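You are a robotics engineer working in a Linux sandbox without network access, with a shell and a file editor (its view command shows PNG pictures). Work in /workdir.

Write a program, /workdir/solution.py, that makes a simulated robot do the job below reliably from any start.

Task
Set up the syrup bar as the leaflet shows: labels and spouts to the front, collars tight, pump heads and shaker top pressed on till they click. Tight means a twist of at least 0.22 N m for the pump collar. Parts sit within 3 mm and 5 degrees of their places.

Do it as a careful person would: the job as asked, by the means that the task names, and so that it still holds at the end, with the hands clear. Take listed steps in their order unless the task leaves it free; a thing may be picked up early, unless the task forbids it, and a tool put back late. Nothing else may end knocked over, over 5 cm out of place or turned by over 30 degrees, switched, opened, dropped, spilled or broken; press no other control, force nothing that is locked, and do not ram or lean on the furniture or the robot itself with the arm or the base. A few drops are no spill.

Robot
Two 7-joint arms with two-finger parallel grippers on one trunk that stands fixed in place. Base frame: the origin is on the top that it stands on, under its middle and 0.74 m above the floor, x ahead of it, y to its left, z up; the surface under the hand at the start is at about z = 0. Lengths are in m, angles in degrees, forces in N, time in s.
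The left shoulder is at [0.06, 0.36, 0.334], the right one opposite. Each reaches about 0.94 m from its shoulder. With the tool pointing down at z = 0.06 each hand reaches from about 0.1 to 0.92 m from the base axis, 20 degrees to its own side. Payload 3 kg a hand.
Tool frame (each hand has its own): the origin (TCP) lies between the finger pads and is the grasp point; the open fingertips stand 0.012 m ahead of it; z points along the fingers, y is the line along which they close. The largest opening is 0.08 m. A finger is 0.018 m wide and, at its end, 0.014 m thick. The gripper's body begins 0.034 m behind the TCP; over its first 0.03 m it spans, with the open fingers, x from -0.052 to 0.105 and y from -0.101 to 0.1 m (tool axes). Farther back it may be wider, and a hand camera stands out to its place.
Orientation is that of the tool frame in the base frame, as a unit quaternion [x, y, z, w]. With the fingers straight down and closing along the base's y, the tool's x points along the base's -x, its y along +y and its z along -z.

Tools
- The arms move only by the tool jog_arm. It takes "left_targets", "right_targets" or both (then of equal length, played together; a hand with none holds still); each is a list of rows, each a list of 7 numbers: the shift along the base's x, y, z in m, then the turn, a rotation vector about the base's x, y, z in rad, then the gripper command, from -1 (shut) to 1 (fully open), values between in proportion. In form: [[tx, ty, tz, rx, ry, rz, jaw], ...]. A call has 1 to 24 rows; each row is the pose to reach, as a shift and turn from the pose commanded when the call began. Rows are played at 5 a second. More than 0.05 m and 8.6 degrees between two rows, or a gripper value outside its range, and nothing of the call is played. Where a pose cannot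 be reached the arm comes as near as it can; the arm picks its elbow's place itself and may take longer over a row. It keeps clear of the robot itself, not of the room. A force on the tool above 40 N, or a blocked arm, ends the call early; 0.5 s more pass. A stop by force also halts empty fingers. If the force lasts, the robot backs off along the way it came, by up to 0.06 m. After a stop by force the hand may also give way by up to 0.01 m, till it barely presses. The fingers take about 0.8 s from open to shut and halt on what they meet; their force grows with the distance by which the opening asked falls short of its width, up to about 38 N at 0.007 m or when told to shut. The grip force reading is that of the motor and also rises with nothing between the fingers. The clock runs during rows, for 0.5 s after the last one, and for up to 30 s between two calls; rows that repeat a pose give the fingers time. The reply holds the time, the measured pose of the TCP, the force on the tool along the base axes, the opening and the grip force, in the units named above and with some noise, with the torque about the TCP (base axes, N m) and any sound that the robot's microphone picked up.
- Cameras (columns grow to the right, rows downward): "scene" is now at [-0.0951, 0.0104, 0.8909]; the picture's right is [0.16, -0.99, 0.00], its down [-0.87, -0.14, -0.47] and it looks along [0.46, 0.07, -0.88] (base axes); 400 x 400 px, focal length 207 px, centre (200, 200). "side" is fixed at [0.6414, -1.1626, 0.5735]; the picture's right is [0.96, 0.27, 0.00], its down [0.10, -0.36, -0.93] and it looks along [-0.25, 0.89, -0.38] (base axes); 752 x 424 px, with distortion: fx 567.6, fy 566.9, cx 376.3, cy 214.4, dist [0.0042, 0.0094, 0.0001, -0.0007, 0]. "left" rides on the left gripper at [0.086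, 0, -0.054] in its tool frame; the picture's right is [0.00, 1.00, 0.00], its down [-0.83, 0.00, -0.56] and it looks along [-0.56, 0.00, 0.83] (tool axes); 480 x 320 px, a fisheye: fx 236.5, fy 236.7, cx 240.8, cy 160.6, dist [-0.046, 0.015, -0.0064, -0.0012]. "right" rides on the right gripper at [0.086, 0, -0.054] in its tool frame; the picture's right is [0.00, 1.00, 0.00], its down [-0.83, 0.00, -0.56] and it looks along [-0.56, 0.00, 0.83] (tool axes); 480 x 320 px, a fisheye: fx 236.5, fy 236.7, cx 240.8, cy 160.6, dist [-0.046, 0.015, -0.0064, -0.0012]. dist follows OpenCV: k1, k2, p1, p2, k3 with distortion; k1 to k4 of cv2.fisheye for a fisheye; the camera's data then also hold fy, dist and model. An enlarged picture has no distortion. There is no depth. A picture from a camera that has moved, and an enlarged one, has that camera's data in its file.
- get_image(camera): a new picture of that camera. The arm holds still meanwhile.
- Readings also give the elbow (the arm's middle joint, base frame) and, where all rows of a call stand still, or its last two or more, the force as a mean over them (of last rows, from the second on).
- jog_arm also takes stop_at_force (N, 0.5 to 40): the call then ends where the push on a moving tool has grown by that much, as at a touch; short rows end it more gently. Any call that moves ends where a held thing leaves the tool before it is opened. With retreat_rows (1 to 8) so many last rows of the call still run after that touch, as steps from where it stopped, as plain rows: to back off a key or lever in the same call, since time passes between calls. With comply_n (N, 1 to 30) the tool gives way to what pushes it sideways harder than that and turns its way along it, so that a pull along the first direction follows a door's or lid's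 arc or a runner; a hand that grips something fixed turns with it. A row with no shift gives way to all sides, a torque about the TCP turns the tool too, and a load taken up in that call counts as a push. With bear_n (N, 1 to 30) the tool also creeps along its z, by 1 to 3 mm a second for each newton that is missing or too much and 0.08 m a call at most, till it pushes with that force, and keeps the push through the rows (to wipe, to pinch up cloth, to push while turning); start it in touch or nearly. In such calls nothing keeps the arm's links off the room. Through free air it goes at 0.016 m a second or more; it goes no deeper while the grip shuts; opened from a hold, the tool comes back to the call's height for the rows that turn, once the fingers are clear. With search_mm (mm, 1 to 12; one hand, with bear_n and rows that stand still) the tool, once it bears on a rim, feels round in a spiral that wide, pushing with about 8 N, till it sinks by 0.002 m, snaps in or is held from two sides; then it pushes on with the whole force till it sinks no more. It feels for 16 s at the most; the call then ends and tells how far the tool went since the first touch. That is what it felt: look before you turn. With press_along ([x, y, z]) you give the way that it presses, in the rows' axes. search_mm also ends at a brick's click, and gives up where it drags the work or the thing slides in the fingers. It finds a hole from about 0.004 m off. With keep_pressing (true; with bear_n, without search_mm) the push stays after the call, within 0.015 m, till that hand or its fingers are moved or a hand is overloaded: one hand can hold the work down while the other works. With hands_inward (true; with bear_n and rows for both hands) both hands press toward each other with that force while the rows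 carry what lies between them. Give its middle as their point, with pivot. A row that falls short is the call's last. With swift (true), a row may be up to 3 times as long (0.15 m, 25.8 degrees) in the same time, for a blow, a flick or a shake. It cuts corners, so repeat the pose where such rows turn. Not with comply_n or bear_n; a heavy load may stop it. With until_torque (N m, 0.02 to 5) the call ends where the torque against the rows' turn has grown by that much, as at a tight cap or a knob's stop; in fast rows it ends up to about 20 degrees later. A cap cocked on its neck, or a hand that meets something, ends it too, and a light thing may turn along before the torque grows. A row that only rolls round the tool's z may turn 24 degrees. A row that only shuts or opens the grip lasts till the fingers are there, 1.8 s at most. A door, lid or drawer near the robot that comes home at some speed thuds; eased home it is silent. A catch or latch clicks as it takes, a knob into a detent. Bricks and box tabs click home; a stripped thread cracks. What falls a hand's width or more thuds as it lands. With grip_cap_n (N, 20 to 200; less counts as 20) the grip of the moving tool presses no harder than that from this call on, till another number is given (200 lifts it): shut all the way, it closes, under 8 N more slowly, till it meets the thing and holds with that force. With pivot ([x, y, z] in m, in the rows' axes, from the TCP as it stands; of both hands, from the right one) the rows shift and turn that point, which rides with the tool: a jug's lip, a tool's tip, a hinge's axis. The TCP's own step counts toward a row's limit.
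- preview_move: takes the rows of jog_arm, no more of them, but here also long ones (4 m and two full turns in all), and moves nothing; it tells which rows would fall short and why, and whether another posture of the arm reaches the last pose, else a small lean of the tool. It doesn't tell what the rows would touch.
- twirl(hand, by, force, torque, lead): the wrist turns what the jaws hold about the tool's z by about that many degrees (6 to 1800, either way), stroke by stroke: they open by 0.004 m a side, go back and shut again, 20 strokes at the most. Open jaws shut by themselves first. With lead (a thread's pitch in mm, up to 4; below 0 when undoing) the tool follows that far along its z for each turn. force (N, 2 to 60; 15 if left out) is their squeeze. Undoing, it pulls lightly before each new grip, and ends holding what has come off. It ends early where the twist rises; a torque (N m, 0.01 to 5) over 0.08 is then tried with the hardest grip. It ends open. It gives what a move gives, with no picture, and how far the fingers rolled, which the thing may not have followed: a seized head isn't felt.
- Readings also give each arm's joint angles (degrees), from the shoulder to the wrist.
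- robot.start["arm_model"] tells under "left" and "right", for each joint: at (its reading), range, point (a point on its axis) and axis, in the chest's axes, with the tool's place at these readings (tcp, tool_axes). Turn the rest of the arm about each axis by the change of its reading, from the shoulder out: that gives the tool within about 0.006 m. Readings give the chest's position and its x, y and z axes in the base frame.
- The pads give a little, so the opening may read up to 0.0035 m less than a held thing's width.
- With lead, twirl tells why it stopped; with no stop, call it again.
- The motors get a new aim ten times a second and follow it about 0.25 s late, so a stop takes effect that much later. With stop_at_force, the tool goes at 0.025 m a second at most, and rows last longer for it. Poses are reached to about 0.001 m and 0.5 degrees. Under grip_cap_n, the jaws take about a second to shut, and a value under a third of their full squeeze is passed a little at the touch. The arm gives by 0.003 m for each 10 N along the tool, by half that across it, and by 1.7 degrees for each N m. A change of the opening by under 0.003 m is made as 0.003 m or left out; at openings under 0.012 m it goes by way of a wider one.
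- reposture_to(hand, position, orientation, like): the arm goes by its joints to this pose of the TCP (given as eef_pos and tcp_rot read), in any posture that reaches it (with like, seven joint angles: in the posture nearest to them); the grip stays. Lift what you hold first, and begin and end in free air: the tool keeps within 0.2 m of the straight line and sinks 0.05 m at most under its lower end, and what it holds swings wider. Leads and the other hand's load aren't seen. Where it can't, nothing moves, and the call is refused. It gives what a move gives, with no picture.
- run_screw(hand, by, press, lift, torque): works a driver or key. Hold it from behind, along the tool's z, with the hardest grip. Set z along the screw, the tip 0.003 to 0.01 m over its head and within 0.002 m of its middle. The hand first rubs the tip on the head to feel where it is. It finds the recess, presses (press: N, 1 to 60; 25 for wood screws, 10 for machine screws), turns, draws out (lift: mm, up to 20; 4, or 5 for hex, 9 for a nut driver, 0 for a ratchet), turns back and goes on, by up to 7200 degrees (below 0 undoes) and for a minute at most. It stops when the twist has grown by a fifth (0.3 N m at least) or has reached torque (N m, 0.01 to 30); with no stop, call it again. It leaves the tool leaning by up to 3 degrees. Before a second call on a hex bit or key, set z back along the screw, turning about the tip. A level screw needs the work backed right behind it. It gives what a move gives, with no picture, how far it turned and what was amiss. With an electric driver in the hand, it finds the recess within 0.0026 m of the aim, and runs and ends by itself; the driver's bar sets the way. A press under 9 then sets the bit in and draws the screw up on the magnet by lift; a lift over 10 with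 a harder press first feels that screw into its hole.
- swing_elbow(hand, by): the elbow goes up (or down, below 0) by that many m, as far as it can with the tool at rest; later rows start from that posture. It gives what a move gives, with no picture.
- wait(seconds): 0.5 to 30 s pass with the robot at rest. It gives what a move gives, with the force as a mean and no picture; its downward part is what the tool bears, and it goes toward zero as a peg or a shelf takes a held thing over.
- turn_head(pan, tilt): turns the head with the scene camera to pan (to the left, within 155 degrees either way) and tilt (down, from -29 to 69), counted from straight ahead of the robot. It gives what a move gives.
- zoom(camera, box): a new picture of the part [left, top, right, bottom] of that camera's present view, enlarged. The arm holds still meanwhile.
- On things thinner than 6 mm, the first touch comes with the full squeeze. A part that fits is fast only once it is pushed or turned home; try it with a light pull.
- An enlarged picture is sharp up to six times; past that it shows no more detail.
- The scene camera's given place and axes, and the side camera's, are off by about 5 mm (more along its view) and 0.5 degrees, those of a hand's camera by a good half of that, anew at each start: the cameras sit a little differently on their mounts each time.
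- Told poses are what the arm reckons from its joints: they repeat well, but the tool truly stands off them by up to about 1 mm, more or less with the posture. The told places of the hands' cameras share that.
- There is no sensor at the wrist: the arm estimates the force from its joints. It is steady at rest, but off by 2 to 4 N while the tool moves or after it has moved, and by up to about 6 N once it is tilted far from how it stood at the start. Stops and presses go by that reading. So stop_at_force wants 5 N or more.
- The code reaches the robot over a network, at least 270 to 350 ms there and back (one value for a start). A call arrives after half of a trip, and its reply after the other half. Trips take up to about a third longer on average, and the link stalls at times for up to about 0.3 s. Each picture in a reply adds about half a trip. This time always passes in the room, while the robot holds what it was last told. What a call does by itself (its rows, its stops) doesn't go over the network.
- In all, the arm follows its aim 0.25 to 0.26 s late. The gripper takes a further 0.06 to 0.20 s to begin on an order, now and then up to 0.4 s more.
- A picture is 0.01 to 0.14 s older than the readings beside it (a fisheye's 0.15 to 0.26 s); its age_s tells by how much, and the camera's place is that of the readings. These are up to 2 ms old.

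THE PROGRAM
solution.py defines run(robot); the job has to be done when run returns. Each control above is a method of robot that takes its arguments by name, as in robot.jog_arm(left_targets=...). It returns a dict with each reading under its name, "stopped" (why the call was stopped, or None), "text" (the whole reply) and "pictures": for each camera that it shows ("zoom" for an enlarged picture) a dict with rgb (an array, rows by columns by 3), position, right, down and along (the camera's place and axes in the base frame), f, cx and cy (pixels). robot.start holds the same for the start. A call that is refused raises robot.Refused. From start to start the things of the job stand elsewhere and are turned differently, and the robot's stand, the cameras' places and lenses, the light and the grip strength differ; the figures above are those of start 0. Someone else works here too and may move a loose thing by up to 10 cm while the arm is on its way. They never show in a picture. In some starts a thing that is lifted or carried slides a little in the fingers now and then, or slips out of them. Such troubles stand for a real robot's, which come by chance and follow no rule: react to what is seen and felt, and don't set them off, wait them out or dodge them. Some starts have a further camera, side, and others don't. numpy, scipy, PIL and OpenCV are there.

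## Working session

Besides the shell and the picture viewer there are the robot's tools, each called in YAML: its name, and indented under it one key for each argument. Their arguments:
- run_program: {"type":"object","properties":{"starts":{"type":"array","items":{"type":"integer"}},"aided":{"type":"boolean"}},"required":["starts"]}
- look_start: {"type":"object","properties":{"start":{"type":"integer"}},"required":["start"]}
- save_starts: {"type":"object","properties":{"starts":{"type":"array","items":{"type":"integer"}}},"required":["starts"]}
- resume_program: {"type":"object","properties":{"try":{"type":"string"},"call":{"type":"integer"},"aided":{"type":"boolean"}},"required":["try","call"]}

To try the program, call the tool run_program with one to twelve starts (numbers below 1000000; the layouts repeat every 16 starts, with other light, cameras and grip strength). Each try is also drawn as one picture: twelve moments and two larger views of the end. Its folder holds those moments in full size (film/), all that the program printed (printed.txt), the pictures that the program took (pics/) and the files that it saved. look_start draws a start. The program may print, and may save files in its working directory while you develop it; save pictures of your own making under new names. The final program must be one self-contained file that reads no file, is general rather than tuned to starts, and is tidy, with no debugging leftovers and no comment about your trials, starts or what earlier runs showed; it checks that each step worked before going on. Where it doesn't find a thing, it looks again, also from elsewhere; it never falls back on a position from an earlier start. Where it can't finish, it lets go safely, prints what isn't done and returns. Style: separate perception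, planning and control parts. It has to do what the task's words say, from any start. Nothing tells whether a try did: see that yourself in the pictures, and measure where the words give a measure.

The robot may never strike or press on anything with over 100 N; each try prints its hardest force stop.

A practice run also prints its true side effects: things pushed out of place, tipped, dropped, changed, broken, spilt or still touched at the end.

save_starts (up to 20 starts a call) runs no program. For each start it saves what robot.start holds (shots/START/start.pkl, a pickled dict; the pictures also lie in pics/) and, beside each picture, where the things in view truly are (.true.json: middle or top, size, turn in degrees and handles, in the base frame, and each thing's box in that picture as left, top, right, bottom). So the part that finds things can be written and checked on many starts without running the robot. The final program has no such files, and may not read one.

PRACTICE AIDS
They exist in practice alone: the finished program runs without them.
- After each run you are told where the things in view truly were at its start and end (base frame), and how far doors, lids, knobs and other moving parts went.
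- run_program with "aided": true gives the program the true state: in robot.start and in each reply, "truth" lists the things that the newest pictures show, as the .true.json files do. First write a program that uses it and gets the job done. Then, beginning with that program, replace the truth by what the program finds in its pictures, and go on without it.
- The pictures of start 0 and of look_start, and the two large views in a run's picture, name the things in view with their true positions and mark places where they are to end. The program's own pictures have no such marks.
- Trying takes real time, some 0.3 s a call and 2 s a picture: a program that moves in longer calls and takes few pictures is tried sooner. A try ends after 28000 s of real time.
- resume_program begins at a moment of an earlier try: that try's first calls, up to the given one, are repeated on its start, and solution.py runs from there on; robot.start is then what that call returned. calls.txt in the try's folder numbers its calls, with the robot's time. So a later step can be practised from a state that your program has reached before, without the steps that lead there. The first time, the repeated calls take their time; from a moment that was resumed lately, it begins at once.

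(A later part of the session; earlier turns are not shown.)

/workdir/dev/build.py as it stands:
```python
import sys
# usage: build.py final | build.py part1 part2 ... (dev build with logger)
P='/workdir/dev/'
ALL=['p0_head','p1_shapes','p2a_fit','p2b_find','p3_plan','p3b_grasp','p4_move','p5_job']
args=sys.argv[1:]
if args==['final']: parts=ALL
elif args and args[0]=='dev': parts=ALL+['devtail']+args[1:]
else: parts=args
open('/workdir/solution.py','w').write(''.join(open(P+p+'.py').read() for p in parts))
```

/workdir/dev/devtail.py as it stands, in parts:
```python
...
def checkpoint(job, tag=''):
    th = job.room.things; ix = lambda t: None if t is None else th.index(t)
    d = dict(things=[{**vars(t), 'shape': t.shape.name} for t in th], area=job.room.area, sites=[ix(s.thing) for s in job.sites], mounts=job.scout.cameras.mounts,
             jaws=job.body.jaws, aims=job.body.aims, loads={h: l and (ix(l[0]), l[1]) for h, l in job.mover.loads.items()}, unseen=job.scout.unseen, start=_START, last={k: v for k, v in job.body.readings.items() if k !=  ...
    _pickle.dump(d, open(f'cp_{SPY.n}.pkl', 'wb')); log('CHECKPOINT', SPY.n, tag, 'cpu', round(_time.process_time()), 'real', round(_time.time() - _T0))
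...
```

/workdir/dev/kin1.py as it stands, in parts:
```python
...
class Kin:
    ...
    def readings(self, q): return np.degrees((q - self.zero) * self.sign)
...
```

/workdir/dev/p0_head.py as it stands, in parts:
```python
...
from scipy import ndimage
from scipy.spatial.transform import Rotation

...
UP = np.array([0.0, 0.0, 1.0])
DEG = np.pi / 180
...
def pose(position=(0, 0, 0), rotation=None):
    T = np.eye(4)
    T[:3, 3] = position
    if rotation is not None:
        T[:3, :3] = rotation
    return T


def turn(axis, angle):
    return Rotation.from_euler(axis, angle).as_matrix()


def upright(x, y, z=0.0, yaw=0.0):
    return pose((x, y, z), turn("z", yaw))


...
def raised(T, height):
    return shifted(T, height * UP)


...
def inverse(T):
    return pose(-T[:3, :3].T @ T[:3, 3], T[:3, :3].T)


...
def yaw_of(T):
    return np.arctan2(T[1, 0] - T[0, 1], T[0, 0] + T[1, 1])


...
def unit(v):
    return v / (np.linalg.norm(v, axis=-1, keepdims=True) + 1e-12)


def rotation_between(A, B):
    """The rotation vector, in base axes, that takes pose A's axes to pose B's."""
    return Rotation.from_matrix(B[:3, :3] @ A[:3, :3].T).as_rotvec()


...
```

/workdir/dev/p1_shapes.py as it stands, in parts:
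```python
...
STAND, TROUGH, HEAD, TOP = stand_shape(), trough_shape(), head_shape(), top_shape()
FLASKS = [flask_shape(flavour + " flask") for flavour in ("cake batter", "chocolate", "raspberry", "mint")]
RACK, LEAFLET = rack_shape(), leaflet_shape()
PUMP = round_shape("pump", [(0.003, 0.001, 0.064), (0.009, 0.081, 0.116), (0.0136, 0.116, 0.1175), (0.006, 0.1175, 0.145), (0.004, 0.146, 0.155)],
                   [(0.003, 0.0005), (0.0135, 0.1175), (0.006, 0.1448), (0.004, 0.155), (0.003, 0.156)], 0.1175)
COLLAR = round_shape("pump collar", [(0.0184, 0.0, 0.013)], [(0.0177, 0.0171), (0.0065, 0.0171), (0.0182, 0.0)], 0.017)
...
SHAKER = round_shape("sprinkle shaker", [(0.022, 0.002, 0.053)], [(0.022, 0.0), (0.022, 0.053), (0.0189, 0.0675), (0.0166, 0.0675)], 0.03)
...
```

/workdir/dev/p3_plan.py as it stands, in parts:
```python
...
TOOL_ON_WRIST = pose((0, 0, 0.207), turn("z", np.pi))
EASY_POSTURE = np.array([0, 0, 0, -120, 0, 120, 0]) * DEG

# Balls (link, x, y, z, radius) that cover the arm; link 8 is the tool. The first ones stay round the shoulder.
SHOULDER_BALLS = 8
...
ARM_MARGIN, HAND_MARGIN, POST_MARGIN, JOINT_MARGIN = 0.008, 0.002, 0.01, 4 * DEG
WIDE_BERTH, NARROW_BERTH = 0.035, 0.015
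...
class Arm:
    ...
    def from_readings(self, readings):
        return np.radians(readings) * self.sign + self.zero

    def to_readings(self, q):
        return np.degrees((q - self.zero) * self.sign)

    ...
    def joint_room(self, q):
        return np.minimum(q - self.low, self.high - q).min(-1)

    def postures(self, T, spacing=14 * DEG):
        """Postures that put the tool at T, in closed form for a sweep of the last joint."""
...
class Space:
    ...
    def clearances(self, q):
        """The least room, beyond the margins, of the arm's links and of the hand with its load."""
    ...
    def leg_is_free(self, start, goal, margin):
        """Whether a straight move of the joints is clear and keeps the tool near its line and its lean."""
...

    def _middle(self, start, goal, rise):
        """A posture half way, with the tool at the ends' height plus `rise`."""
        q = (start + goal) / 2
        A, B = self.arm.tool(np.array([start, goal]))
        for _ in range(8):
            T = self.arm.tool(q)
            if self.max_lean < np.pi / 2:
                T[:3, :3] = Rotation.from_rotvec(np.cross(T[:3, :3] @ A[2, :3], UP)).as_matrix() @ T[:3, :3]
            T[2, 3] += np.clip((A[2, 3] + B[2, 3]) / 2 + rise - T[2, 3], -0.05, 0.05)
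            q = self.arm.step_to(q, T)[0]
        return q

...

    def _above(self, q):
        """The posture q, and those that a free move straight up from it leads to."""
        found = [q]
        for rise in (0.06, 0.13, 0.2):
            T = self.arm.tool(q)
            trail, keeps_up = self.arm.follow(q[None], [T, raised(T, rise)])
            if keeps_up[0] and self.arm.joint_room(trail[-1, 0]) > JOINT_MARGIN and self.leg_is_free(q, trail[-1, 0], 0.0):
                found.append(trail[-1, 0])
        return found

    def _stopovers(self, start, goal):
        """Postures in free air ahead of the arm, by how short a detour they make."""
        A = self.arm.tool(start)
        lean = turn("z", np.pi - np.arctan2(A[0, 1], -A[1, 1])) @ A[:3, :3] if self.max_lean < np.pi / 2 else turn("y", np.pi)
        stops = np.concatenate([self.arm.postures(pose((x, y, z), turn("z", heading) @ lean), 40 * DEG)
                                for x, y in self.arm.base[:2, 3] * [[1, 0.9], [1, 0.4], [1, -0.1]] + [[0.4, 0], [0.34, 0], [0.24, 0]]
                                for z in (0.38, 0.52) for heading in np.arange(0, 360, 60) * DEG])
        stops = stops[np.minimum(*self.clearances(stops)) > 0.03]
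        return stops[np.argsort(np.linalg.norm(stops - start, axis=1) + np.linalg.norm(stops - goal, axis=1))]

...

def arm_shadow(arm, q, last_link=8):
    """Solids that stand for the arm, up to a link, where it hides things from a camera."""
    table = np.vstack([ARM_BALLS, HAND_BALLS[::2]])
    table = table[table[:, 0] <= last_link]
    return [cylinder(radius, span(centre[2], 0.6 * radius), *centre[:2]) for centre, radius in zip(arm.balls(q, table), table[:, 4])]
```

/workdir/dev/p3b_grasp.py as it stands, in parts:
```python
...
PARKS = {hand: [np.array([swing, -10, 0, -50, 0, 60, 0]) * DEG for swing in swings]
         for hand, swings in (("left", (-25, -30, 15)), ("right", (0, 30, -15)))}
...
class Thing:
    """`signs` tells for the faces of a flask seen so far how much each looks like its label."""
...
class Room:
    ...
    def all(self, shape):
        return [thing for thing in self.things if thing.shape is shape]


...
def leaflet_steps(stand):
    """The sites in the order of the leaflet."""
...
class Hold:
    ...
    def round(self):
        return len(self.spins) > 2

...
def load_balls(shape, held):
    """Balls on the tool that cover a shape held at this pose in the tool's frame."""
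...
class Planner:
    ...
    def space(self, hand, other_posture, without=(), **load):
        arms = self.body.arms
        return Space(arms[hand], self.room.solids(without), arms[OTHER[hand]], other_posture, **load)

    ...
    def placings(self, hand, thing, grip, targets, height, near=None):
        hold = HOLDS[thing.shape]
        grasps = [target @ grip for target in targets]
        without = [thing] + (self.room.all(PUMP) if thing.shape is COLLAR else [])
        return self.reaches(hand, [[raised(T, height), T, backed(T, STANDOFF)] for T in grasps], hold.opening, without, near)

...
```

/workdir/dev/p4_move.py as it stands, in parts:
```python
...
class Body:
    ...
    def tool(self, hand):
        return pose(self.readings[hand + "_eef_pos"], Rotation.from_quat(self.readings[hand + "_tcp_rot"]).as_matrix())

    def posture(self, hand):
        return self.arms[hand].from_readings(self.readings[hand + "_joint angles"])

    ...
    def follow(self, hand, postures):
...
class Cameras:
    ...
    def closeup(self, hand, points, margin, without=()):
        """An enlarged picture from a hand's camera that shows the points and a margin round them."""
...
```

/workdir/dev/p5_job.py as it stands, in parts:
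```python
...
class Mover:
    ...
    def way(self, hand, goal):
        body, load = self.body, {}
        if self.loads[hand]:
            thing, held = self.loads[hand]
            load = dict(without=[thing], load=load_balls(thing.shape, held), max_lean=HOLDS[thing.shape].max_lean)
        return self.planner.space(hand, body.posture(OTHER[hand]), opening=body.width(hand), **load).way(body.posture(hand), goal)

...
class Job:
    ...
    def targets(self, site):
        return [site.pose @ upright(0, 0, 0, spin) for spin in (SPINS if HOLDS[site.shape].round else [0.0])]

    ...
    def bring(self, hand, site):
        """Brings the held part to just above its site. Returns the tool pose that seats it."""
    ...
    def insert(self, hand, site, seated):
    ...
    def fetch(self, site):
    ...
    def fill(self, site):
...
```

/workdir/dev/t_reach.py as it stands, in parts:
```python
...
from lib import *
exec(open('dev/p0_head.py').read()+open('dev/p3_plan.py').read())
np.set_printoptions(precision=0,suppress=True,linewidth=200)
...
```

```bash
cd /workdir; cat > dev/offjob.py <<'EOF'
# offline job from a checkpoint
import pickle,time,sys
def log(*a): print(*a)
exec(''.join(open('/workdir/dev/'+p+'.py').read() for p in ['p0_head','p1_shapes','p2a_fit','p2b_find','p3_plan','p3b_grasp','p4_move','p5_job']))
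np.set_printoptions(precision=3,suppress=True,linewidth=200)
_SHAPES = {s.name: s for s in [STAND, TROUGH, HEAD, TOP, RACK, LEAFLET, PUMP, COLLAR, SHAKER] + FLASKS}
def restore(path):
    d = pickle.load(open(path, 'rb'))
    class R: start=d['start']
    job = Job(R); job.body.readings = dict(d['last']); job.body.jaws = d['jaws']; job.body.aims = d['aims']; job.room.area = d['area']; job.scout.cameras.mounts = d['mounts']; job.scout.unseen = d['unseen']
    for t in d['things']:
        job.room.things.append(Thing(_SHAPES[t['shape']], t['pose'])); vars(job.room.things[-1]).update({k: v for k, v in t.items() if k != 'shape'})
    th = job.room.things; job.sites = leaflet_steps(job.room.all(STAND)[0])
    for s, i in zip(job.sites, d['sites']): s.thing = None if i is None else th[i]
    job.mover.loads = {h: l and (th[l[0]], l[1]) for h, l in d['loads'].items()}
    return job
def setq(job,hand,q):
    b=job.body; a=b.arms[hand]; T=a.tool(q)
    b.readings={**b.readings,hand+'_joint angles':a.to_readings(q),hand+'_eef_pos':T[:3,3],hand+'_tcp_rot':Rotation.from_matrix(T[:3,:3]).as_quat()}
    b.aims[hand]=T
EOF
cat > dev/t12.py <<'EOF'
exec(open('/workdir/dev/offjob.py').read())
job=restore('runs/013_start0/cp_127.pkl'); b=job.body
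site=job.sites[3]; thing=job.room.all(site.shape)[0]; print(thing.pose, thing.signs)
setq(job,'right',PARKS['right'][0])
a=b.arms['left']; q=a.from_readings([79.1, 78.3, -106.9, 163.9, 70.9, 83.3, 28.1]); T=a.tool(q)
q=a.follow(q[None],[T,raised(T,-.07),raised(T,-.01)])[0][-1,0]; setq(job,'left',q); b.readings['left_width']=.028
G=raised(b.tool('left'),-.06)
print(G)
for k in range(4):
    P=upright(.3131,.5407,0,yaw_of(thing.pose)+k*np.pi/2); held=inverse(G)@P
    job.mover.loads['left']=thing,held
    t=time.time(); R=job.planner.placings('left',thing,inverse(held),job.targets(site),site.looks[0])
    print(k,len(R),[round(r.cost,1) for r in R],time.time()-t)
    for r in R[:2]:
        t=time.time(); w=job.mover.way('left',r.posture); print('  ',np.degrees(r.posture).round(), w and len(w), time.time()-t)
print(np.degrees(q).round())
EOF
export OMP_NUM_THREADS=1 OPENBLAS_NUM_THREADS=1; python3 dev/t12.py
```

```text
[[ 0.613 -0.79   0.     0.314]
 [ 0.79   0.613 -0.     0.543]
 [ 0.     0.     1.    -0.   ]
 [ 0.     0.     0.     1.   ]] {3: np.float32(0.023294479)}
[[ 0.399 -0.917  0.005  0.312]
 [-0.917 -0.399  0.     0.541]
 [ 0.002 -0.005 -1.     0.127]
 [ 0.     0.     0.     1.   ]]
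0 2 [np.float64(0.3), np.float64(0.3)] 0.1039576530456543
   [ -47.    5.    8. -134.   -1.  139.   -9.] None 1.041227102279663
   [ -36.    5.   -3. -134.   -0.  139.  -10.] None 0.9680678844451904
1 2 [np.float64(0.5), np.float64(0.5)] 0.07266950607299805
   [ -33.    5.   -6. -133.    1.  138.   79.] None 0.8586864471435547
   [ -43.    5.    4. -133.   -0.  138.   80.] None 1.0147662162780762
2 2 [np.float64(1.1), np.float64(1.1)] 0.0639801025390625
   [ -27.    5.  -13. -134.    2.  139.  168.] None 0.8607590198516846
   [ -16.    5.  -23. -134.    3.  139.  167.] None 1.1618635654449463
3 2 [np.float64(0.7), np.float64(0.7)] 0.04416298866271973
   [ -63.    5.   24. -134.   -3.  139.  -98.] None 1.3406696319580078
   [ -53.    5.   13. -134.   -2.  139.  -99.] None 0.8827028274536133
[ -79.   78.  105. -164.  -73.   98.  -28.]
```

```bash
cd /workdir; cat >> dev/t12.py <<'EOF'
sp=job.planner.space('left', b.posture('right'), opening=.028, without=[thing], load=load_balls(thing.shape,held), max_lean=10*DEG)
g=R[0].posture
print('start clear',sp.clearances(q),'goal',sp.clearances(g)); print(len(sp._above(q)),len(sp._above(g)))
for rise in (0,.06,.14):
    m=sp._middle(q,g,rise); print(rise,np.degrees(m).round(),a.tool(m)[:3,3],np.degrees(a.joint_room(m)),sp.clearances(m))
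    for A,B in ((q,m),(m,g)):
        for r2 in (0,.06):
            m2=sp._middle(A,B,r2); print('    ',np.degrees(m2).round(),a.tool(m2)[:3,3],np.degrees(a.joint_room(m2)).round(),sp.clearances(m2),sp.leg_is_free(A,m2,.015),sp.leg_is_free(m2,B,.015))
EOF
export OMP_NUM_THREADS=1 OPENBLAS_NUM_THREADS=1; python3 dev/t12.py | tail -18; cat runs/013_start0/log.txt | grep -m1 area; python3 -c "
import pickle; d=pickle.load(open('/workdir/runs/013_start0/cp_127.pkl','rb')); print(d['area'])"
```

```text
[ -79.   78.  105. -164.  -73.   98.  -28.]
start clear (np.float64(0.06130406093597411), np.float64(0.047140724840847206)) goal (np.float64(0.1917168779373169), np.float64(0.017140708747593117))
4 4
0 [-156.   74.  143. -187.  -39.  112.  -73.] [0.256 0.379 0.194] -13.387111381562834 (np.float64(-0.017525114178657535), np.float64(0.012914778232574468))
     [-116.   70.  119. -176.  -60.  109.  -49.] [0.292 0.445 0.191] -2.0 (np.float64(0.009847409963607785), np.float64(0.042242307662963864)) True False
     [-114.   76.  131. -172.  -49.   99.  -49.] [0.29  0.449 0.251] 2.0 (np.float64(0.03743726390600204), np.float64(0.025498811602592465)) True False
     [-164.   73.  146. -187.  -35.  113.  -71.] [0.258 0.357 0.198] -13.0 (np.float64(-0.013359241247177127), np.float64(0.014685721635818487)) False False
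     [-158.   82.  154. -181.  -27.   99.  -68.] [0.25  0.361 0.258] -7.0 (np.float64(0.021172337174415586), np.float64(7.949441671371155e-05)) False False
0.06 [-150.   85.  151. -182.  -29.   97.  -71.] [0.245 0.383 0.254] -7.766999520752667 (np.float64(0.015338040828704831), np.float64(-0.007926079928874973))
     [-114.   77.  124. -175.  -56.  101.  -48.] [0.288 0.445 0.221] -1.0 (np.float64(0.02153313899040222), np.float64(0.02652973353862762)) True False
     [-110.   80.  134. -169.  -45.   93.  -48.] [0.287 0.448 0.281] 5.0 (np.float64(0.029430080235004423), np.float64(0.019146409332752225)) True False
     [-152.   66.  148. -180.  -32.  114.  -64.] [0.286 0.378 0.228] -6.0 (np.float64(0.02122011029720306), np.float64(0.035018746256828305)) True False
     [-149.   73.  154. -174.  -25.  101.  -64.] [0.276 0.381 0.288] 0.0 (np.float64(0.043980736315250395), np.float64(0.02217887759208679)) False False
0.14 [-142.   84.  159. -170.  -21.   87.  -69.] [0.238 0.389 0.334] 3.5778370822275196 (np.float64(0.015830237448215483), np.float64(-0.0004496458172798187))
     [-111.   79.  129. -170.  -50.   95.  -48.] [0.3   0.44  0.261] 4.0 (np.float64(0.033761102735996244), np.float64(0.025644202232360837)) True False
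     [-108.   79.  138. -163.  -42.   88.  -48.] [0.298 0.443 0.321] 11.0 (np.float64(0.03626859563589096), np.float64(0.029317949414253232)) True False
     [-142.   56.  148. -169.  -29.  115.  -63.] [0.33  0.399 0.268] 5.0 (np.float64(0.061510954082012174), np.float64(0.06823733866214751)) True False
     [-141.   62.  153. -163.  -24.  103.  -63.] [0.322 0.4   0.328] 11.0 (np.float64(0.04742576557397842), np.float64(0.06715757071971892)) True False
[[-0.02  0.78]
 [-0.85  0.66]]
```

```bash
cd /workdir; cp -r dev dev_bak1; python3 - <<'EOF'
s=open('dev/p3_plan.py').read()
a=s.index('    def _middle(self'); b=s.index('    def _above(self'); c=s.index('    def _stopovers(self'); d=s.index('\n\ndef arm_shadow')
new='''    def _milestones(self, start, goal, count):
        """Postures in free air above and about the line from start to goal, in which a load stands as it does there."""
        A, B = self.arm.tool(np.array([start, goal]))
        yaw = yaw_of(B @ inverse(A))
        swing = rotation_between(A, upright(0, 0, 0, -yaw) @ B)
        ahead = self.arm.base[:3, 3] * [1, 0.5, 0] + [0.38, 0, 0.4]
        found = []
        for t, rise, inward, spin, detour in np.random.default_rng(count).random((count, 5)):
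            t = np.clip(1.4 * t - 0.2, 0, 1)
            point = A[:3, 3] + t * (B[:3, 3] - A[:3, 3]) + (0.02 + 0.25 * rise) * UP
            heading = t * (yaw - 2 * np.pi * np.sign(yaw) * (detour < 0.3)) + 3 * rise * (spin - 0.5)
            rotation = turn("z", heading) @ Rotation.from_rotvec(t * swing).as_matrix() @ A[:3, :3]
            found.append(self.arm.postures(pose(point + inward * rise ** 0.5 * (ahead - point), rotation), 22 * DEG))
        q = np.concatenate(found)
        q = q[np.argsort(np.linalg.norm(q - start, axis=1) + np.linalg.norm(q - goal, axis=1))[:12 * count]]
        links, hand = self.clearances(q)
        return q[(links > 0.02) & (hand > NARROW_BERTH + 0.005)]

    def _route(self, nodes):
        """The shortest free chain of near postures from the first node to the second, or None."""
        lengths, others = cKDTree(nodes * JOINT_WEIGHTS).query(nodes * JOINT_WEIGHTS, min(16, len(nodes)))
        crowding = 1 + 2 * np.clip(1 - np.minimum(*self.clearances(nodes)) / 0.06, 0, 1)
        graph = csr_matrix(((lengths * crowding[:, None] + 1e-6).ravel(), others.ravel(), np.arange(len(nodes) + 1) * others.shape[1]))
        graph, checked = graph.maximum(graph.T), set()
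        for _ in range(120):
            costs, after = dijkstra(graph, indices=1, return_predecessors=True)
            if costs[0] > 1e5:
                return None
            chain = [0]
            while chain[-1] != 1:
                chain.append(after[chain[-1]])
            legs = set(zip(chain, chain[1:])) - checked
            blocked = [(i, j) for i, j in legs if not self.leg_is_free(nodes[i], nodes[j], NARROW_BERTH)]
            if not blocked:
                return nodes[chain]
            checked |= legs
            for i, j in blocked:
                graph[i, j] = graph[j, i] = 1e6
        return None

    def _straightened(self, chain):
        way, here = [], 0
        while here < len(chain) - 1:
            here = next((k for k in range(len(chain) - 1, here + 1, -1) if self.leg_is_free(chain[here], chain[k], WIDE_BERTH)), here + 1)
            way.append(chain[here])
        return way

    def way(self, start, goal):
        """Postures to pass through from start to goal by straight moves of the joints, or None."""
        if self.leg_is_free(start, goal, WIDE_BERTH):
            return [goal]
        starts, goals = self._above(start), self._above(goal)
        for i, j in sorted(np.ndindex(len(starts), len(goals)), key=sum)[1:]:
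            if self.leg_is_free(starts[i], goals[j], WIDE_BERTH):
                return [starts[i]] * (i > 0) + [goals[j]] + [goal] * (j > 0)
        for count in (60, 250):
            chain = self._route(np.vstack([start, goal, *starts[1:], *goals[1:], self._milestones(start, goal, count)]))
            if chain is not None:
                return self._straightened(chain)
        return None
'''
s=s[:a]+s[b:c]+new+s[d:]
s=s.replace("EASY_POSTURE = np.array([0, 0, 0, -120, 0, 120, 0]) * DEG\n","EASY_POSTURE = np.array([0, 0, 0, -120, 0, 120, 0]) * DEG\nJOINT_WEIGHTS = np.array([1.0, 1.5, 1.0, 1.5, 1.0, 1.0, 0.4])\n")
open('dev/p3_plan.py','w').write(s)
s=open('dev/p0_head.py').read()
s=s.replace("from scipy.spatial.transform import Rotation","from scipy.sparse import csr_matrix\nfrom scipy.sparse.csgraph import dijkstra\nfrom scipy.spatial import cKDTree\nfrom scipy.spatial.transform import Rotation")
open('dev/p0_head.py','w').write(s)
s=open('dev/t12.py').read(); open('dev/t12.py','w').write(s[:s.index('sp=job.planner.space')])
EOF
export OMP_NUM_THREADS=1 OPENBLAS_NUM_THREADS=1; python3 dev/t12.py | tail -14
```

```text
 [ 0.     0.     0.     1.   ]]
0 2 [np.float64(0.3), np.float64(0.3)] 0.1049189567565918
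   [ -47.    5.    8. -134.   -1.  139.   -9.] None 2.371757745742798
   [ -36.    5.   -3. -134.   -0.  139.  -10.] None 2.3067681789398193
1 2 [np.float64(0.5), np.float64(0.5)] 0.07335638999938965
   [ -33.    5.   -6. -133.    1.  138.   79.] None 2.1387932300567627
   [ -43.    5.    4. -133.   -0.  138.   80.] None 2.1349682807922363
2 2 [np.float64(1.1), np.float64(1.1)] 0.06682085990905762
   [ -27.    5.  -13. -134.    2.  139.  168.] None 2.1924548149108887
   [ -16.    5.  -23. -134.    3.  139.  167.] None 2.141835927963257
3 2 [np.float64(0.7), np.float64(0.7)] 0.043001413345336914
   [ -63.    5.   24. -134.   -3.  139.  -98.] None 2.1653051376342773
   [ -53.    5.   13. -134.   -2.  139.  -99.] None 2.064145803451538
[ -79.   78.  105. -164.  -73.   98.  -28.]
```

```bash
cd /workdir; cat > dev/t12b.py <<'EOF'
exec(open('/workdir/dev/t12.py').read().split('for k in range(4)')[0])
P=upright(.3131,.5407,0,yaw_of(thing.pose)); held=inverse(G)@P
R=job.planner.placings('left',thing,inverse(held),job.targets(site),site.looks[0])
sp=job.planner.space('left', b.posture('right'), opening=.028, without=[thing], load=load_balls(thing.shape,held), max_lean=10*DEG)
g=R[0].posture
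for count in (60,250):
    M=sp._milestones(q,g,count); print(len(M))
    nodes=np.vstack([q,g,*sp._above(q)[1:],*sp._above(g)[1:],M])
    d=np.linalg.norm((nodes-q)*JOINT_WEIGHTS,axis=1); k=np.argsort(d)[:12]
    for i in k: print(i,np.degrees(nodes[i]).round(),a.tool(nodes[i])[:3,3],round(d[i],2),sp.leg_is_free(q,nodes[i],.015))
    lengths, others = cKDTree(nodes * JOINT_WEIGHTS).query(nodes * JOINT_WEIGHTS, 16)
    from scipy.sparse.csgraph import connected_components
    graph = csr_matrix(((lengths+ 1e-6).ravel(), others.ravel(), np.arange(len(nodes) + 1) * others.shape[1]))
    n,lab=connected_components(graph,directed=False); print(n,lab[:8],np.bincount(lab))
print(np.degrees(a.postures(b.tool('left'))).round())
EOF
export OMP_NUM_THREADS=1 OPENBLAS_NUM_THREADS=1; python3 dev/t12b.py | tail -70
```

```text
[[ 0.613 -0.79   0.     0.314]
 [ 0.79   0.613 -0.     0.543]
 [ 0.     0.     1.    -0.   ]
 [ 0.     0.     0.     1.   ]] {3: np.float32(0.023294479)}
[[ 0.399 -0.917  0.005  0.312]
 [-0.917 -0.399  0.     0.541]
 [ 0.002 -0.005 -1.     0.127]
 [ 0.     0.     0.     1.   ]]
560
0 [ -79.   78.  105. -164.  -73.   98.  -28.] [0.312 0.541 0.187] 0.0 True
8 [ -82.   82.  114. -163.  -65.   91.  -28.] [0.318 0.523 0.233] 0.27 True
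2 [ -79.   79.  116. -161.  -62.   92.  -29.] [0.312 0.541 0.247] 0.3 True
11 [ -83.   85.  115. -162.  -65.   87.  -28.] [0.322 0.51  0.244] 0.37 True
10 [ -91.   72.  119. -163.  -58.  100.  -34.] [0.322 0.51  0.244] 0.44 True
9 [ -89.   68.  118. -164.  -58.  104.  -34.] [0.318 0.523 0.233] 0.48 True
19 [-107.   83.  112. -165.  -67.   92.  -20.] [0.35  0.411 0.219] 0.54 True
50 [ -84.   81.  125. -158.  -54.   86.  -58.] [0.324 0.507 0.3  ] 0.6 True
3 [ -76.   79.  127. -155.  -52.   85.  -30.] [0.312 0.541 0.317] 0.62 True
114 [ -99.   87.  117. -163.  -64.   85.  -73.] [0.346 0.433 0.25 ] 0.63 True
48 [ -92.   81.  126. -158.  -54.   86.  -53.] [0.337 0.469 0.3  ] 0.64 True
88 [-101.   79.  122. -162.  -56.   92.  -68.] [0.342 0.446 0.268] 0.64 True
2 [0 1 0 0 0 1 1 1] [274 294]
2168
0 [ -79.   78.  105. -164.  -73.   98.  -28.] [0.312 0.541 0.187] 0.0 True
8 [ -81.   80.  112. -163.  -67.   94.  -33.] [0.314 0.533 0.221] 0.19 True
2 [ -79.   79.  116. -161.  -62.   92.  -29.] [0.312 0.541 0.247] 0.3 True
16 [ -87.   83.  114. -163.  -65.   90.  -37.] [0.326 0.499 0.233] 0.32 True
10 [ -80.   84.  115. -162.  -65.   88.  -28.] [0.317 0.526 0.243] 0.33 True
18 [ -87.   83.  115. -163.  -65.   90.  -36.] [0.326 0.5   0.237] 0.34 True
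11 [ -88.   70.  119. -163.  -57.  101.  -34.] [0.317 0.526 0.243] 0.44 True
31 [ -85.   86.  118. -161.  -63.   85.  -38.] [0.327 0.498 0.257] 0.45 True
19 [ -93.   72.  118. -164.  -58.  101.  -41.] [0.326 0.5   0.237] 0.46 True
20 [ -85.   76.  122. -160.  -56.   93.  -34.] [0.319 0.52  0.273] 0.46 True
32 [ -93.   74.  121. -163.  -56.   97.  -44.] [0.327 0.498 0.257] 0.49 True
33 [ -89.   78.  123. -161.  -56.   91.  -39.] [0.325 0.5   0.277] 0.5 True
2 [0 1 0 0 0 1 1 1] [1006 1170]
[[-116.   32.  145. -170.  -29.  139.  -58.]
 [-109.   35.  136. -169.  -36.  137.  -53.]
 [-102.   39.  129. -168.  -43.  133.  -48.]
 [ -96.   44.  122. -168.  -50.  128.  -43.]
 [ -90.   52.  115. -167.  -57.  122.  -38.]
 [ -86.   59.  111. -166.  -63.  115.  -34.]
 [ -83.   67.  108. -165.  -67.  108.  -31.]
 [ -79.   77.  105. -164.  -73.   98.  -28.]
 [ -77.   86.  103. -164.  -76.   90.  -26.]
 [ -15.  -48.   62. -167.   53.  126. -115.]
 [  -9.  -42.   55. -168.   46.  131. -110.]
 [  -4.  -38.   49. -169.   41.  134. -106.]
 [   2.  -34.   42. -169.   33.  138. -101.]
 [  64.  -32.  -35. -170.  -29.  139.  -58.]
 [  66.  -33.  -37. -170.  -30.  139.  -57.]
 [  72.  -36.  -45. -169.  -37.  136.  -52.]
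 [  79.  -40.  -53. -168.  -44.  132.  -47.]
 [  84.  -44.  -58. -168.  -50.  128.  -43.]
 [  90.  -52.  -65. -167.  -57.  122.  -38.]
 [  94.  -59.  -69. -166.  -63.  115.  -34.]
 [  97.  -67.  -72. -165.  -67.  108.  -31.]
 [ 101.  -77.  -75. -164.  -73.   98.  -28.]
 [ 103.  -86.  -77. -164.  -76.   90.  -26.]]
```

```bash
cd /workdir; python3 - <<'EOF'
s=open('dev/p3_plan.py').read()
a=s.index('    def _milestones(self'); b=s.index('    def _route(self')
new='''    def _milestones(self, start, goal, count, spread):
        """Postures in free air about the line from start to goal, with the wrist bent so that a load stays upright."""
        chance = np.random.default_rng(count)
        t = np.clip(chance.uniform(-0.1, 1.1, (count, 1)), 0, 1)
        q = start + t * (goal - start) + chance.normal(0, spread, (count, 7)) * chance.uniform(0.2, 1, (count, 1)) / JOINT_WEIGHTS ** 0.5
        up = unit(np.hstack([1 - t, t]) @ self.arm.tool(np.array([start, goal]))[:, 2, :3])
        for _ in range(5):
            frames = self.arm.frames(q)
            error = np.cross((frames[:, 8, :3, :3] @ up[..., None])[..., 0], UP)
            q[:, 4:6] += np.clip((np.linalg.pinv(np.swapaxes(frames[:, 5:7, :2, 2], 1, 2)) @ error[:, :2, None])[..., 0], -0.5, 0.5)
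        q = q[(np.linalg.norm(error, axis=1) < 0.02) & (self.arm.joint_room(q) > JOINT_MARGIN)]
        links, hand = self.clearances(q)
        return q[(links > 0.02) & (hand > NARROW_BERTH + 0.005)]

'''
s=s[:a]+new+s[b:]
s=s.replace('''        for count in (60, 250):
            chain = self._route(np.vstack([start, goal, *starts[1:], *goals[1:], self._milestones(start, goal, count)]))
''','''        for count, spread in ((600, 0.4), (3000, 0.7)):
            milestones = self._milestones(starts[-1], goals[-1], count, spread)
            chain = self._route(np.vstack([start, goal, *starts[1:], *goals[1:], milestones]))
''')
open('dev/p3_plan.py','w').write(s)
EOF
export OMP_NUM_THREADS=1 OPENBLAS_NUM_THREADS=1; python3 dev/t12.py | tail -14
```

```text
 [ 0.     0.     0.     1.   ]]
0 2 [np.float64(0.3), np.float64(0.3)] 0.11258316040039062
   [ -47.    5.    8. -134.   -1.  139.   -9.] 6 0.40605926513671875
   [ -36.    5.   -3. -134.   -0.  139.  -10.] 6 0.34424400329589844
1 2 [np.float64(0.5), np.float64(0.5)] 0.07549071311950684
   [ -33.    5.   -6. -133.    1.  138.   79.] 7 0.34028100967407227
   [ -43.    5.    4. -133.   -0.  138.   80.] 6 0.3283579349517822
2 2 [np.float64(1.1), np.float64(1.1)] 0.05665397644042969
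   [ -27.    5.  -13. -134.    2.  139.  168.] 7 0.29440903663635254
   [ -16.    5.  -23. -134.    3.  139.  167.] 7 0.35013675689697266
3 2 [np.float64(0.7), np.float64(0.7)] 0.06046891212463379
   [ -63.    5.   24. -134.   -3.  139.  -98.] 5 0.42820096015930176
   [ -53.    5.   13. -134.   -2.  139.  -99.] 4 0.37300562858581543
[ -79.   78.  105. -164.  -73.   98.  -28.]
```

```bash
cd /workdir; cat > dev/x1.py <<'EOF'

def experiment(robot):
    job = restore(robot, '/workdir/runs/013_start0/cp_127.pkl')
    for site in job.sites[3:9]:
        job.fill(site); checkpoint(job)
    site = job.sites[9]
    thing, hand = job.fetch(site); seated = job.bring(hand, site); checkpoint(job)
    job.insert(hand, site, seated); checkpoint(job)
    job.scout.cameras.closeup(hand, site.pose[None, :3, 3], 0.04)
EOF
python3 dev/build.py dev x1; tail -3 runs/013_start0/calls.txt; sed -n 125,129p runs/013_start0/calls.txt | cut -c1-150
```

```text
138 284.5 s zoom
139 286.3 s jog_arm
140 288.1 s jog_arm
125 258.8 s zoom
126 260.8 s reposture_to
127 264.0 s reposture_to
128 266.9 s reposture_to
129 268.9 s reposture_to
```

resume_program:
  try: "013_start0"
  call: 127
  aided: true

```text
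start 0: the program ran to its end; ended at 394 s after 61 calls; force stops 0; side effects: none; picture: runs/014_start0/film.png
truly, at the start (base frame, m): syrup stand middle [0.432, 0.036, 0.022], turned -90.0 degrees; drip trough middle [0.323, 0.049, 0.01], turned -90.0 degrees; cake batter syrup flask middle [0.605, 0.294, 0.068], turned 87.0 degrees; pump middle [0.488, -0.254, 0.084], turned -92.0 degrees; chocolate syrup flask middle [0.335, 0.304, 0.068], turned 155.0 degrees; pump middle [0.486, -0.306, 0.084], turned -92.0 degrees; raspberry syrup flask middle [0.313, 0.541, 0.068], turned 54.0 degrees; pump middle [0.485, -0.358, 0.084], turned -92.0 degrees; mint syrup flask middle [0.101, 0.201, 0.068], turned -18.0 degrees; pump middle [0.483, -0.41, 0.084], turned -92.0 degrees; sprinkle shaker middle [0.418, 0.443, 0.034], turned -180.0 degrees; pump collar middle [0.208, -0.178, 0.009], turned -122.0 degrees; pump head middle [0.353, -0.217, 0.011], turned -10.0 degrees; pump collar middle [0.258, -0.303, 0.009], turned -68.0 degrees; pump head middle [0.384, -0.378, 0.011], turned 140.0 degrees; pump collar middle [0.179, -0.299, 0.009], turned -75.0 degrees
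truly, at the end (base frame, m): syrup stand middle [0.432, 0.036, 0.022], turned -90.0 degrees; drip trough middle [0.398, 0.073, 0.026], turned -90.0 degrees; cake batter syrup flask middle [0.457, 0.188, 0.084], turned -91.0 degrees; pump middle [0.488, -0.254, 0.084], turned -92.0 degrees; chocolate syrup flask middle [0.457, 0.112, 0.084], turned -89.0 degrees; pump middle [0.486, -0.306, 0.084], turned -92.0 degrees; raspberry syrup flask middle [0.457, 0.036, 0.084], turned -91.0 degrees; pump middle [0.485, -0.358, 0.084], turned -92.0 degrees; mint syrup flask middle [0.45, -0.049, 0.112], turned -89.0 degrees; pump middle [0.483, -0.41, 0.084], turned -92.0 degrees; sprinkle shaker middle [0.418, 0.443, 0.034], turned -180.0 degrees; pump collar middle [0.208, -0.178, 0.009], turned -122.0 degrees; pump head middle [0.353, -0.217, 0.011], turned -10.0 degrees; pump collar middle [0.258, -0.303, 0.009], turned -68.0 degrees; pump head middle [0.384, -0.378, 0.011], turned 140.0 degrees; pump collar middle [0.179, -0.299, 0.009], turned -75.0 degrees
~~~~~~~~~~~~^^^^^^^^^^^^^^^^^^^^^^^^^^^^^^^^^^^^^^^^^^^^^^
  File "solution.py", line 1274, in glide
    raise Trouble("the hand did not get through")
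<run_path>.Trouble: the hand did not get through
```

```bash
cd /workdir; grep -c REFUSED runs/013_start0/log.txt; grep REFUSED runs/013_start0/log.txt | cut -c1-400; W=200 dev/lg 014_start0 | tail -62
```

```text
2
#37 reposture_to {} REFUSED it found no way there; nothing moved left [0.261, -0.398, 0.204] [72.0, 55.0, 6.0, 52.8, -5.1, 72.5, -43.0]
#38 reposture_to {} REFUSED it found no way there; nothing moved left [0.261, -0.398, 0.204] [67.0, 55.8, 15.8, 52.6, -13.6, 73.1, -40.0]
#155 jog l d=[-0.3 -0.4 0.2] j=-1.00 n=1 t 322.6 p [0.456 0.0354 0.177] F [-0.5 0.9 -4.2] w 0.028 38.3 
#156 jog {F8} l d=[0. 0. -2.] j=-1.00 n=1 t 323.6 p [0.4562 0.0353 0.1759] F [-0.6 0.4 -3.6] w 0.028 38.2 
#157 jog {F7} l d=[0. 0. -34.4] j=-1.00 n=18 t 328.3 p [0.4568 0.0354 0.1445] F [-0.5 -0.4 -2.8] w 0.028 38.0 stopped in row 18 (left hand): the force on the tool changed by as much as was asked; the 
 left -0.0 [0.73 -0.09]
#158 jog l d=[0. 0. 0.] j=0.25 n=1 t 329.5 p [0.4559 0.0354 0.1448] F [0.1 -0.6 -0.5] w 0.05 0.2 
#159 jog l d=[-1.6 -0.1 70.3] j=0.25 n=4 t 331.1 p [0.4543 0.0361 0.215] F [-0.5 -0.6 -0.6] w 0.05 0.1 
 measure raspberry flask 0.59 224 moved [0.25 -0.11 -0.03] -0.22 ERR [0.83 -1.04 -0.52] yaw 0.6 tilt 0.0/0
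CHECKPOINT 160 cpu 9 real 131
== mint flask
#161 rep l t 335.4 p [0.389 0.2064 0.8422] F [0.2 -0.7 0.1] w 0.05 0.0 dq 0 
#162 rep r t 338.2 p [0.3981 0.0758 0.4744] F [-1.0 -0.2 2.2] w 0.05 0.0 dq 6 
#163 rep r t 340.1 p [0.1242 0.1548 0.2123] F [1.2 1.0 -1.2] w 0.05 0.0 dq 3 
 measure mint flask 0.51 247 moved [-1.1 -0.81 -0.1 ] 1.8 ERR [-1.23 1.57 -0.61] yaw 0.3 tilt 0.0/0
#165 rep r t 345.2 p [0.1119 0.1892 0.1976] F [-1.8 0.5 -3.0] w 0.05 0.1 dq 1 
#166 jog r d=[0. 0. 0.] j=0.25 n=1 t 346.2 p [0.1118 0.1891 0.1977] F [-1.7 0.4 -3.1] w 0.05 0.0 
 measure mint flask 0.62 247 moved [0.22 -0.49 0.02] -0.61 ERR [-1.03 1.05 -0.48] yaw -0.3 tilt 0.0/0
#168 jog r d=[-3.4 3.2 -19.3] j=0.25 n=1 t 347.9 p [0.108 0.1921 0.1786] F [-3.2 -0.1 -2.4] w 0.05 0.1 
#169 jog {F10} r d=[-8.6 9.7 -48.3] j=0.25 n=3 t 350.8 p [0.0998 0.2019 0.1298] F [-2.9 0.4 0.2] w 0.05 0.0 
 measure mint flask 0.56 243 moved [-0.19 0.2 0.18] -0.03 ERR [-1.24 1.26 -0.33] yaw -0.4 tilt 0.0/0
#171 jog r d=[0. 0. 0.] j=-1.00 n=1 t 352.8 p [0.1 0.2019 0.13] F [-1.8 0.9 0.5] w 0.028 38.3 
#172 jog r d=[0. 0. 60.] j=-1.00 n=5 t 354.6 p [0.0997 0.2013 0.1896] F [-0.6 0.8 -5.1] w 0.028 38.2 
#173 rep r t 356.7 p [0.4572 -0.0416 0.4044] F [-1.8 -0.5 -4.4] w 0.028 37.8 dq 1 
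#174 rep r t 358.4 p [0.4566 -0.0413 0.2036] F [-0.6 1.4 -4.5] w 0.028 38.2 dq 1 
 firm/slid 0.4 0.47
 in hand 0.47 247 [-1.8 0.16 3.27] [0.35 -1.92 0.45] ERR [3.25 5.7 -2.37] yaw -0.7 tilt 1.8/0
 measure stand 0.6 427 moved [-1.33 0.73 -0.06] -0.08 ERR [-1.26 -0.11 -0.05] yaw -0.3 tilt 0.0/0
#176 jog r d=[-2.5 -1.5 2.8] j=-1.00 n=1 t 361.0 p [0.4546 -0.0426 0.2067] F [-0.4 -0.3 -5.8] w 0.028 37.8 
#177 jog {F8} r d=[0. 0. -25.] j=-1.00 n=2 t 362.8 p [0.4544 -0.0429 0.1815] F [1.1 -0.7 -4.8] w 0.028 38.4 
 firm/slid 0.45 0.46
 in hand 0.45 247 [-0.45 0.51 0.16] [-0.09 -0.15 0.28] ERR [3.86 5.51 -2.62] yaw -1.3 tilt 0.4/2
 measure stand 0.64 461 moved [-0.1 0.48 -0.08] 0.06 ERR [-1.36 0.37 -0.07] yaw -0.2 tilt 0.0/0
#179 jog r d=[0.2 -0.2 0. ] j=-1.00 n=1 t 365.8 p [0.4543 -0.0424 0.1812] F [1.1 -0.2 -5.0] w 0.028 38.1 
#180 jog {F8} r d=[0. 0. -2.] j=-1.00 n=1 t 366.8 p [0.4544 -0.0424 0.1798] F [2.1 -0.4 -4.8] w 0.028 38.1 
#181 jog r d=[0.1 -0.2 -0.1] j=-1.00 n=1 t 367.8 p [0.4545 -0.0433 0.1798] F [2.2 -0.6 -5.2] w 0.028 37.8 
#182 jog r d=[0.1 0.3 -0.1] j=-1.00 n=1 t 368.8 p [0.4546 -0.0432 0.1797] F [1.7 -0.6 -5.1] w 0.028 38.4 
#183 jog r d=[0. 0.2 -0. ] j=-1.00 n=1 t 369.9 p [0.4545 -0.0425 0.1794] F [1.3 -1.1 -6.1] w 0.028 38.0 
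#184 jog {F7} r d=[0. 0. -33.8] j=-1.00 n=17 t 371.8 p [0.455 -0.0421 0.1737] F [-0.4 0.3 -4.3] w 0.028 37.4 stopped in row 6 (right hand): the force on the tool changed by as much as was asked; the c
 left 25.1 [0.36 0.69]
#185 jog {bear_n: 10 press_along: [0 0 -1]} r d=[0. 0. 0.] j=-1.00 n=3 t 373.2 p [0.4558 -0.0419 0.1737] F [-0.8 0.1 6.5] w 0.028 37.5 
 left 25.1 [1.16 0.89]
#186 jog {bear_n: 12 search_mm: 4 press_along: [0 0 -1]} r d=[0. 0. 0.] j=-1.00 n=3 t 390.2 p [0.4535 -0.0421 0.1741] F [1.5 -1.8 3.4] w 0.028 38.1 the right tool went since the first touch: [-0.0026 
 left 25.5 [-1.14 0.69]
#187 jog r d=[0. 0. 0.] j=0.25 n=1 t 392.5 p [0.4535 -0.0421 0.1741] F [-0.2 1.0 -0.5] w 0.0496 0.1 
#188 jog r d=[-8.1 -12.8 68.3] j=0.25 n=4 t 394.1 p [0.4432 -0.0531 0.2392] F [-1.4 0.9 -1.6] w 0.0496 0.2 
Traceback (most recent call last):
 File "solution.py" line 1729 in run
 try: (globals().get(experiment) or _run)(SPY)
 ~~~~~~~~~~~~~~~~~~~~~~~~~~~~~~~~~~~~~^^^^^
 File "solution.py" line 1754 in experiment
 job.fill(site); checkpoint(job)
 ~~~~~~~~^^^^^^
 File "solution.py" line 1674 in fill
 self.release(hand)
 ~~~~~~~~~~~~^^^^^^
 File "solution.py" line 1657 in release
 self.body.glide(hand backed(self.body.tool(hand) STANDOFF))
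 ~~~~~~~~~~~~~~~^^^^^^^^^^^^^^^^^^^^^^^^^^^^^^^^^^^^^^^^^^^^^^
 File "solution.py" line 1274 in glide
 raise Trouble("the hand did not get through")
<run_path>.Trouble: the hand did not get through

REAL 170 cpu 15
```

```bash
cd /workdir; cat dev/off.py | head -60; ls runs/014_start0/pics | head -50 | tr '\n' ' '
```

```text
import sys,time; sys.path.insert(0,'/workdir/dev')
from lib import *
import os
exec(''.join(open('/workdir/dev/'+p+'.py').read() for p in ['p0_head','p1_shapes','p2a_fit','p2b_find','p3_plan'] if os.path.exists('/workdir/dev/'+p+'.py')))
np.set_printoptions(precision=2,suppress=True,linewidth=200)
def overlay(shape,T,pic,g=0.6,win=0.0006,im=None):
    im=bright(pic.rgb,g).copy() if im is None else im; o=Outline(shape,T,pic)
    if len(o.points)>5:
        off,sure,_=o.match(win)
        for (u,v),s in zip(o.uv,sure): cv2.circle(im,(int(round(u*8)),int(round(v*8))),6,(0,255,0) if s>0.4 else (255,0,0),-1,cv2.LINE_AA,3)
    return im
def desc(T): return f'xyz {T[:3,3]*1000} yaw {np.degrees(yaw_of(T)):.2f} lean {np.degrees(lean_of(T)):.2f}'
def edge_report(shape,items,win=0.001,names=None):
    """per edge: best offsets (horizontal normal/radial, z) in mm"""
    acc={}
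    for T,pic in items:
        eye=apply(inverse(T),pic.eye); rows=shape.edges(eye); ids=np.concatenate([[i if i<len(shape.creases) else -1-int(round(np.hypot(*r[0,:2])*1e4))]*len(r) for i,r in enumerate(rows)])
        o=Outline(shape,T,pic)
        if len(o.points)<6: continue
        off,sure,d=o.match(win); d=d@T[:3,:3]
        vert=np.abs(o.local[:,5])>0.9
        n=np.where(vert[:,None],unit(o.local[:,:3]*[1,1,0]),np.cross(o.local[:,3:],UP))
        for k in np.unique(ids[o.index]):
            m=ids[o.index]==k; acc.setdefault(k,[]).append(np.c_[(d*n).sum(1)[m],d[m,2],off[m],sure[m]])
    out={}
    for k,v in sorted(acc.items()):
        v=np.vstack(v); w=v[:,3]; x=np.zeros(2)
        for _ in range(6):
            ww=w/(1+((v[:,2]-v[:,:2]@x)/0.0002)**2); x=np.linalg.solve(v[:,:2].T@(v[:,:2]*ww[:,None])+0.05*np.eye(2),v[:,:2].T@(ww*v[:,2]))
        r=v[:,2]-v[:,:2]@x
        out[k]=(x*1000,w.mean(),np.median(np.abs(r[w>0.2]))*1000 if (w>.2).any() else 9,len(v))
    return out
def fit_dims(build,D,free,T,pics,mounts=None,wins=(0.003,0.002,0.0015,0.001,0.001,0.0007,0.0007,0.0005,0.0005,0.0005),calib=False,tfree=(0.02,0.02,1e-5,1e-5,1e-5,0.5),dsig=0.003):
    D=dict(D); D0=dict(D); n=len(free); cams=list(HANDS); st=np.zeros(6+12)
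    if mounts:
        for i,c in enumerate(cams): st[6+6*i:12+6*i]=np.r_[mounts[c][:3,3],Rotation.from_matrix(mounts[c][:3,:3]).as_rotvec()]
    for win in wins:
        sh=build(D); sp=np.r_[tfree,([.003]*3+[.006]*3)*2 if calib else [1e-7]*12,[dsig]*n]
        N=np.diag(sp**-2.); g=np.zeros(18+n); g[18:]=-np.array([D[k]-D0[k] for k in free])/dsig**2; TT=T@twist(st[:6]); S=[]
        alts=[build({**D,k:D[k]+1e-7}) for k in free]
        for p in pics:
            k=6+6*cams.index(p.camera); p.pose=p.told@twist(st[k:k+6]); o=Outline(sh,TT,p); eye=apply(inverse(TT),p.eye)
            if len(o.points)<6: continue
            off,sure,d=o.match(win); J=np.zeros((len(off),18+n)); J[:,:6]=levers(o.points,d,TT); J[:,k:k+6]=-levers(o.points,d,p.pose)
            base=np.vstack(sh.edges(eye))
            for j,a in enumerate(alts):
                e=np.vstack(a.edges(eye))
                if len(e)==len(base): J[:,18+j]=(((e-base)[o.index,:3]/1e-7)@TT[:3,:3].T*d).sum(1)
            w=sure/(0.6*win)**2; N+=J.T@(J*w[:,None]); g+=J.T@(w*off); S.append(sure.mean())
        x=np.linalg.solve(N,g); st+=x[:18]
        for j,k in enumerate(free): D[k]+=x[18+j]
    sd=np.sqrt(np.diag(np.linalg.inv(N)))[18:]
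    print(' '.join(f'{k}={D[k]*1000:.2f}({s*1000:.2f})' for k,s in zip(free,sd)),'support',np.array(S))
    return D,T@twist(st[:6]),{c:twist(st[6+6*i:12+6*i]) for i,c in enumerate(cams)}
160_zoom.json 160_zoom.png 165_zoom.json 165_zoom.png 168_zoom.json 168_zoom.png 181_zoom.json 181_zoom.png 184_zoom.json 184_zoom.png 191_zoom.json 191_zoom.png 195_zoom.json 195_zoom.png 199_zoom.json 199_zoom.png 202_zoom.json 202_zoom.png 207_zoom.json 207_zoom.png 210_zoom.json 210_zoom.png 
```

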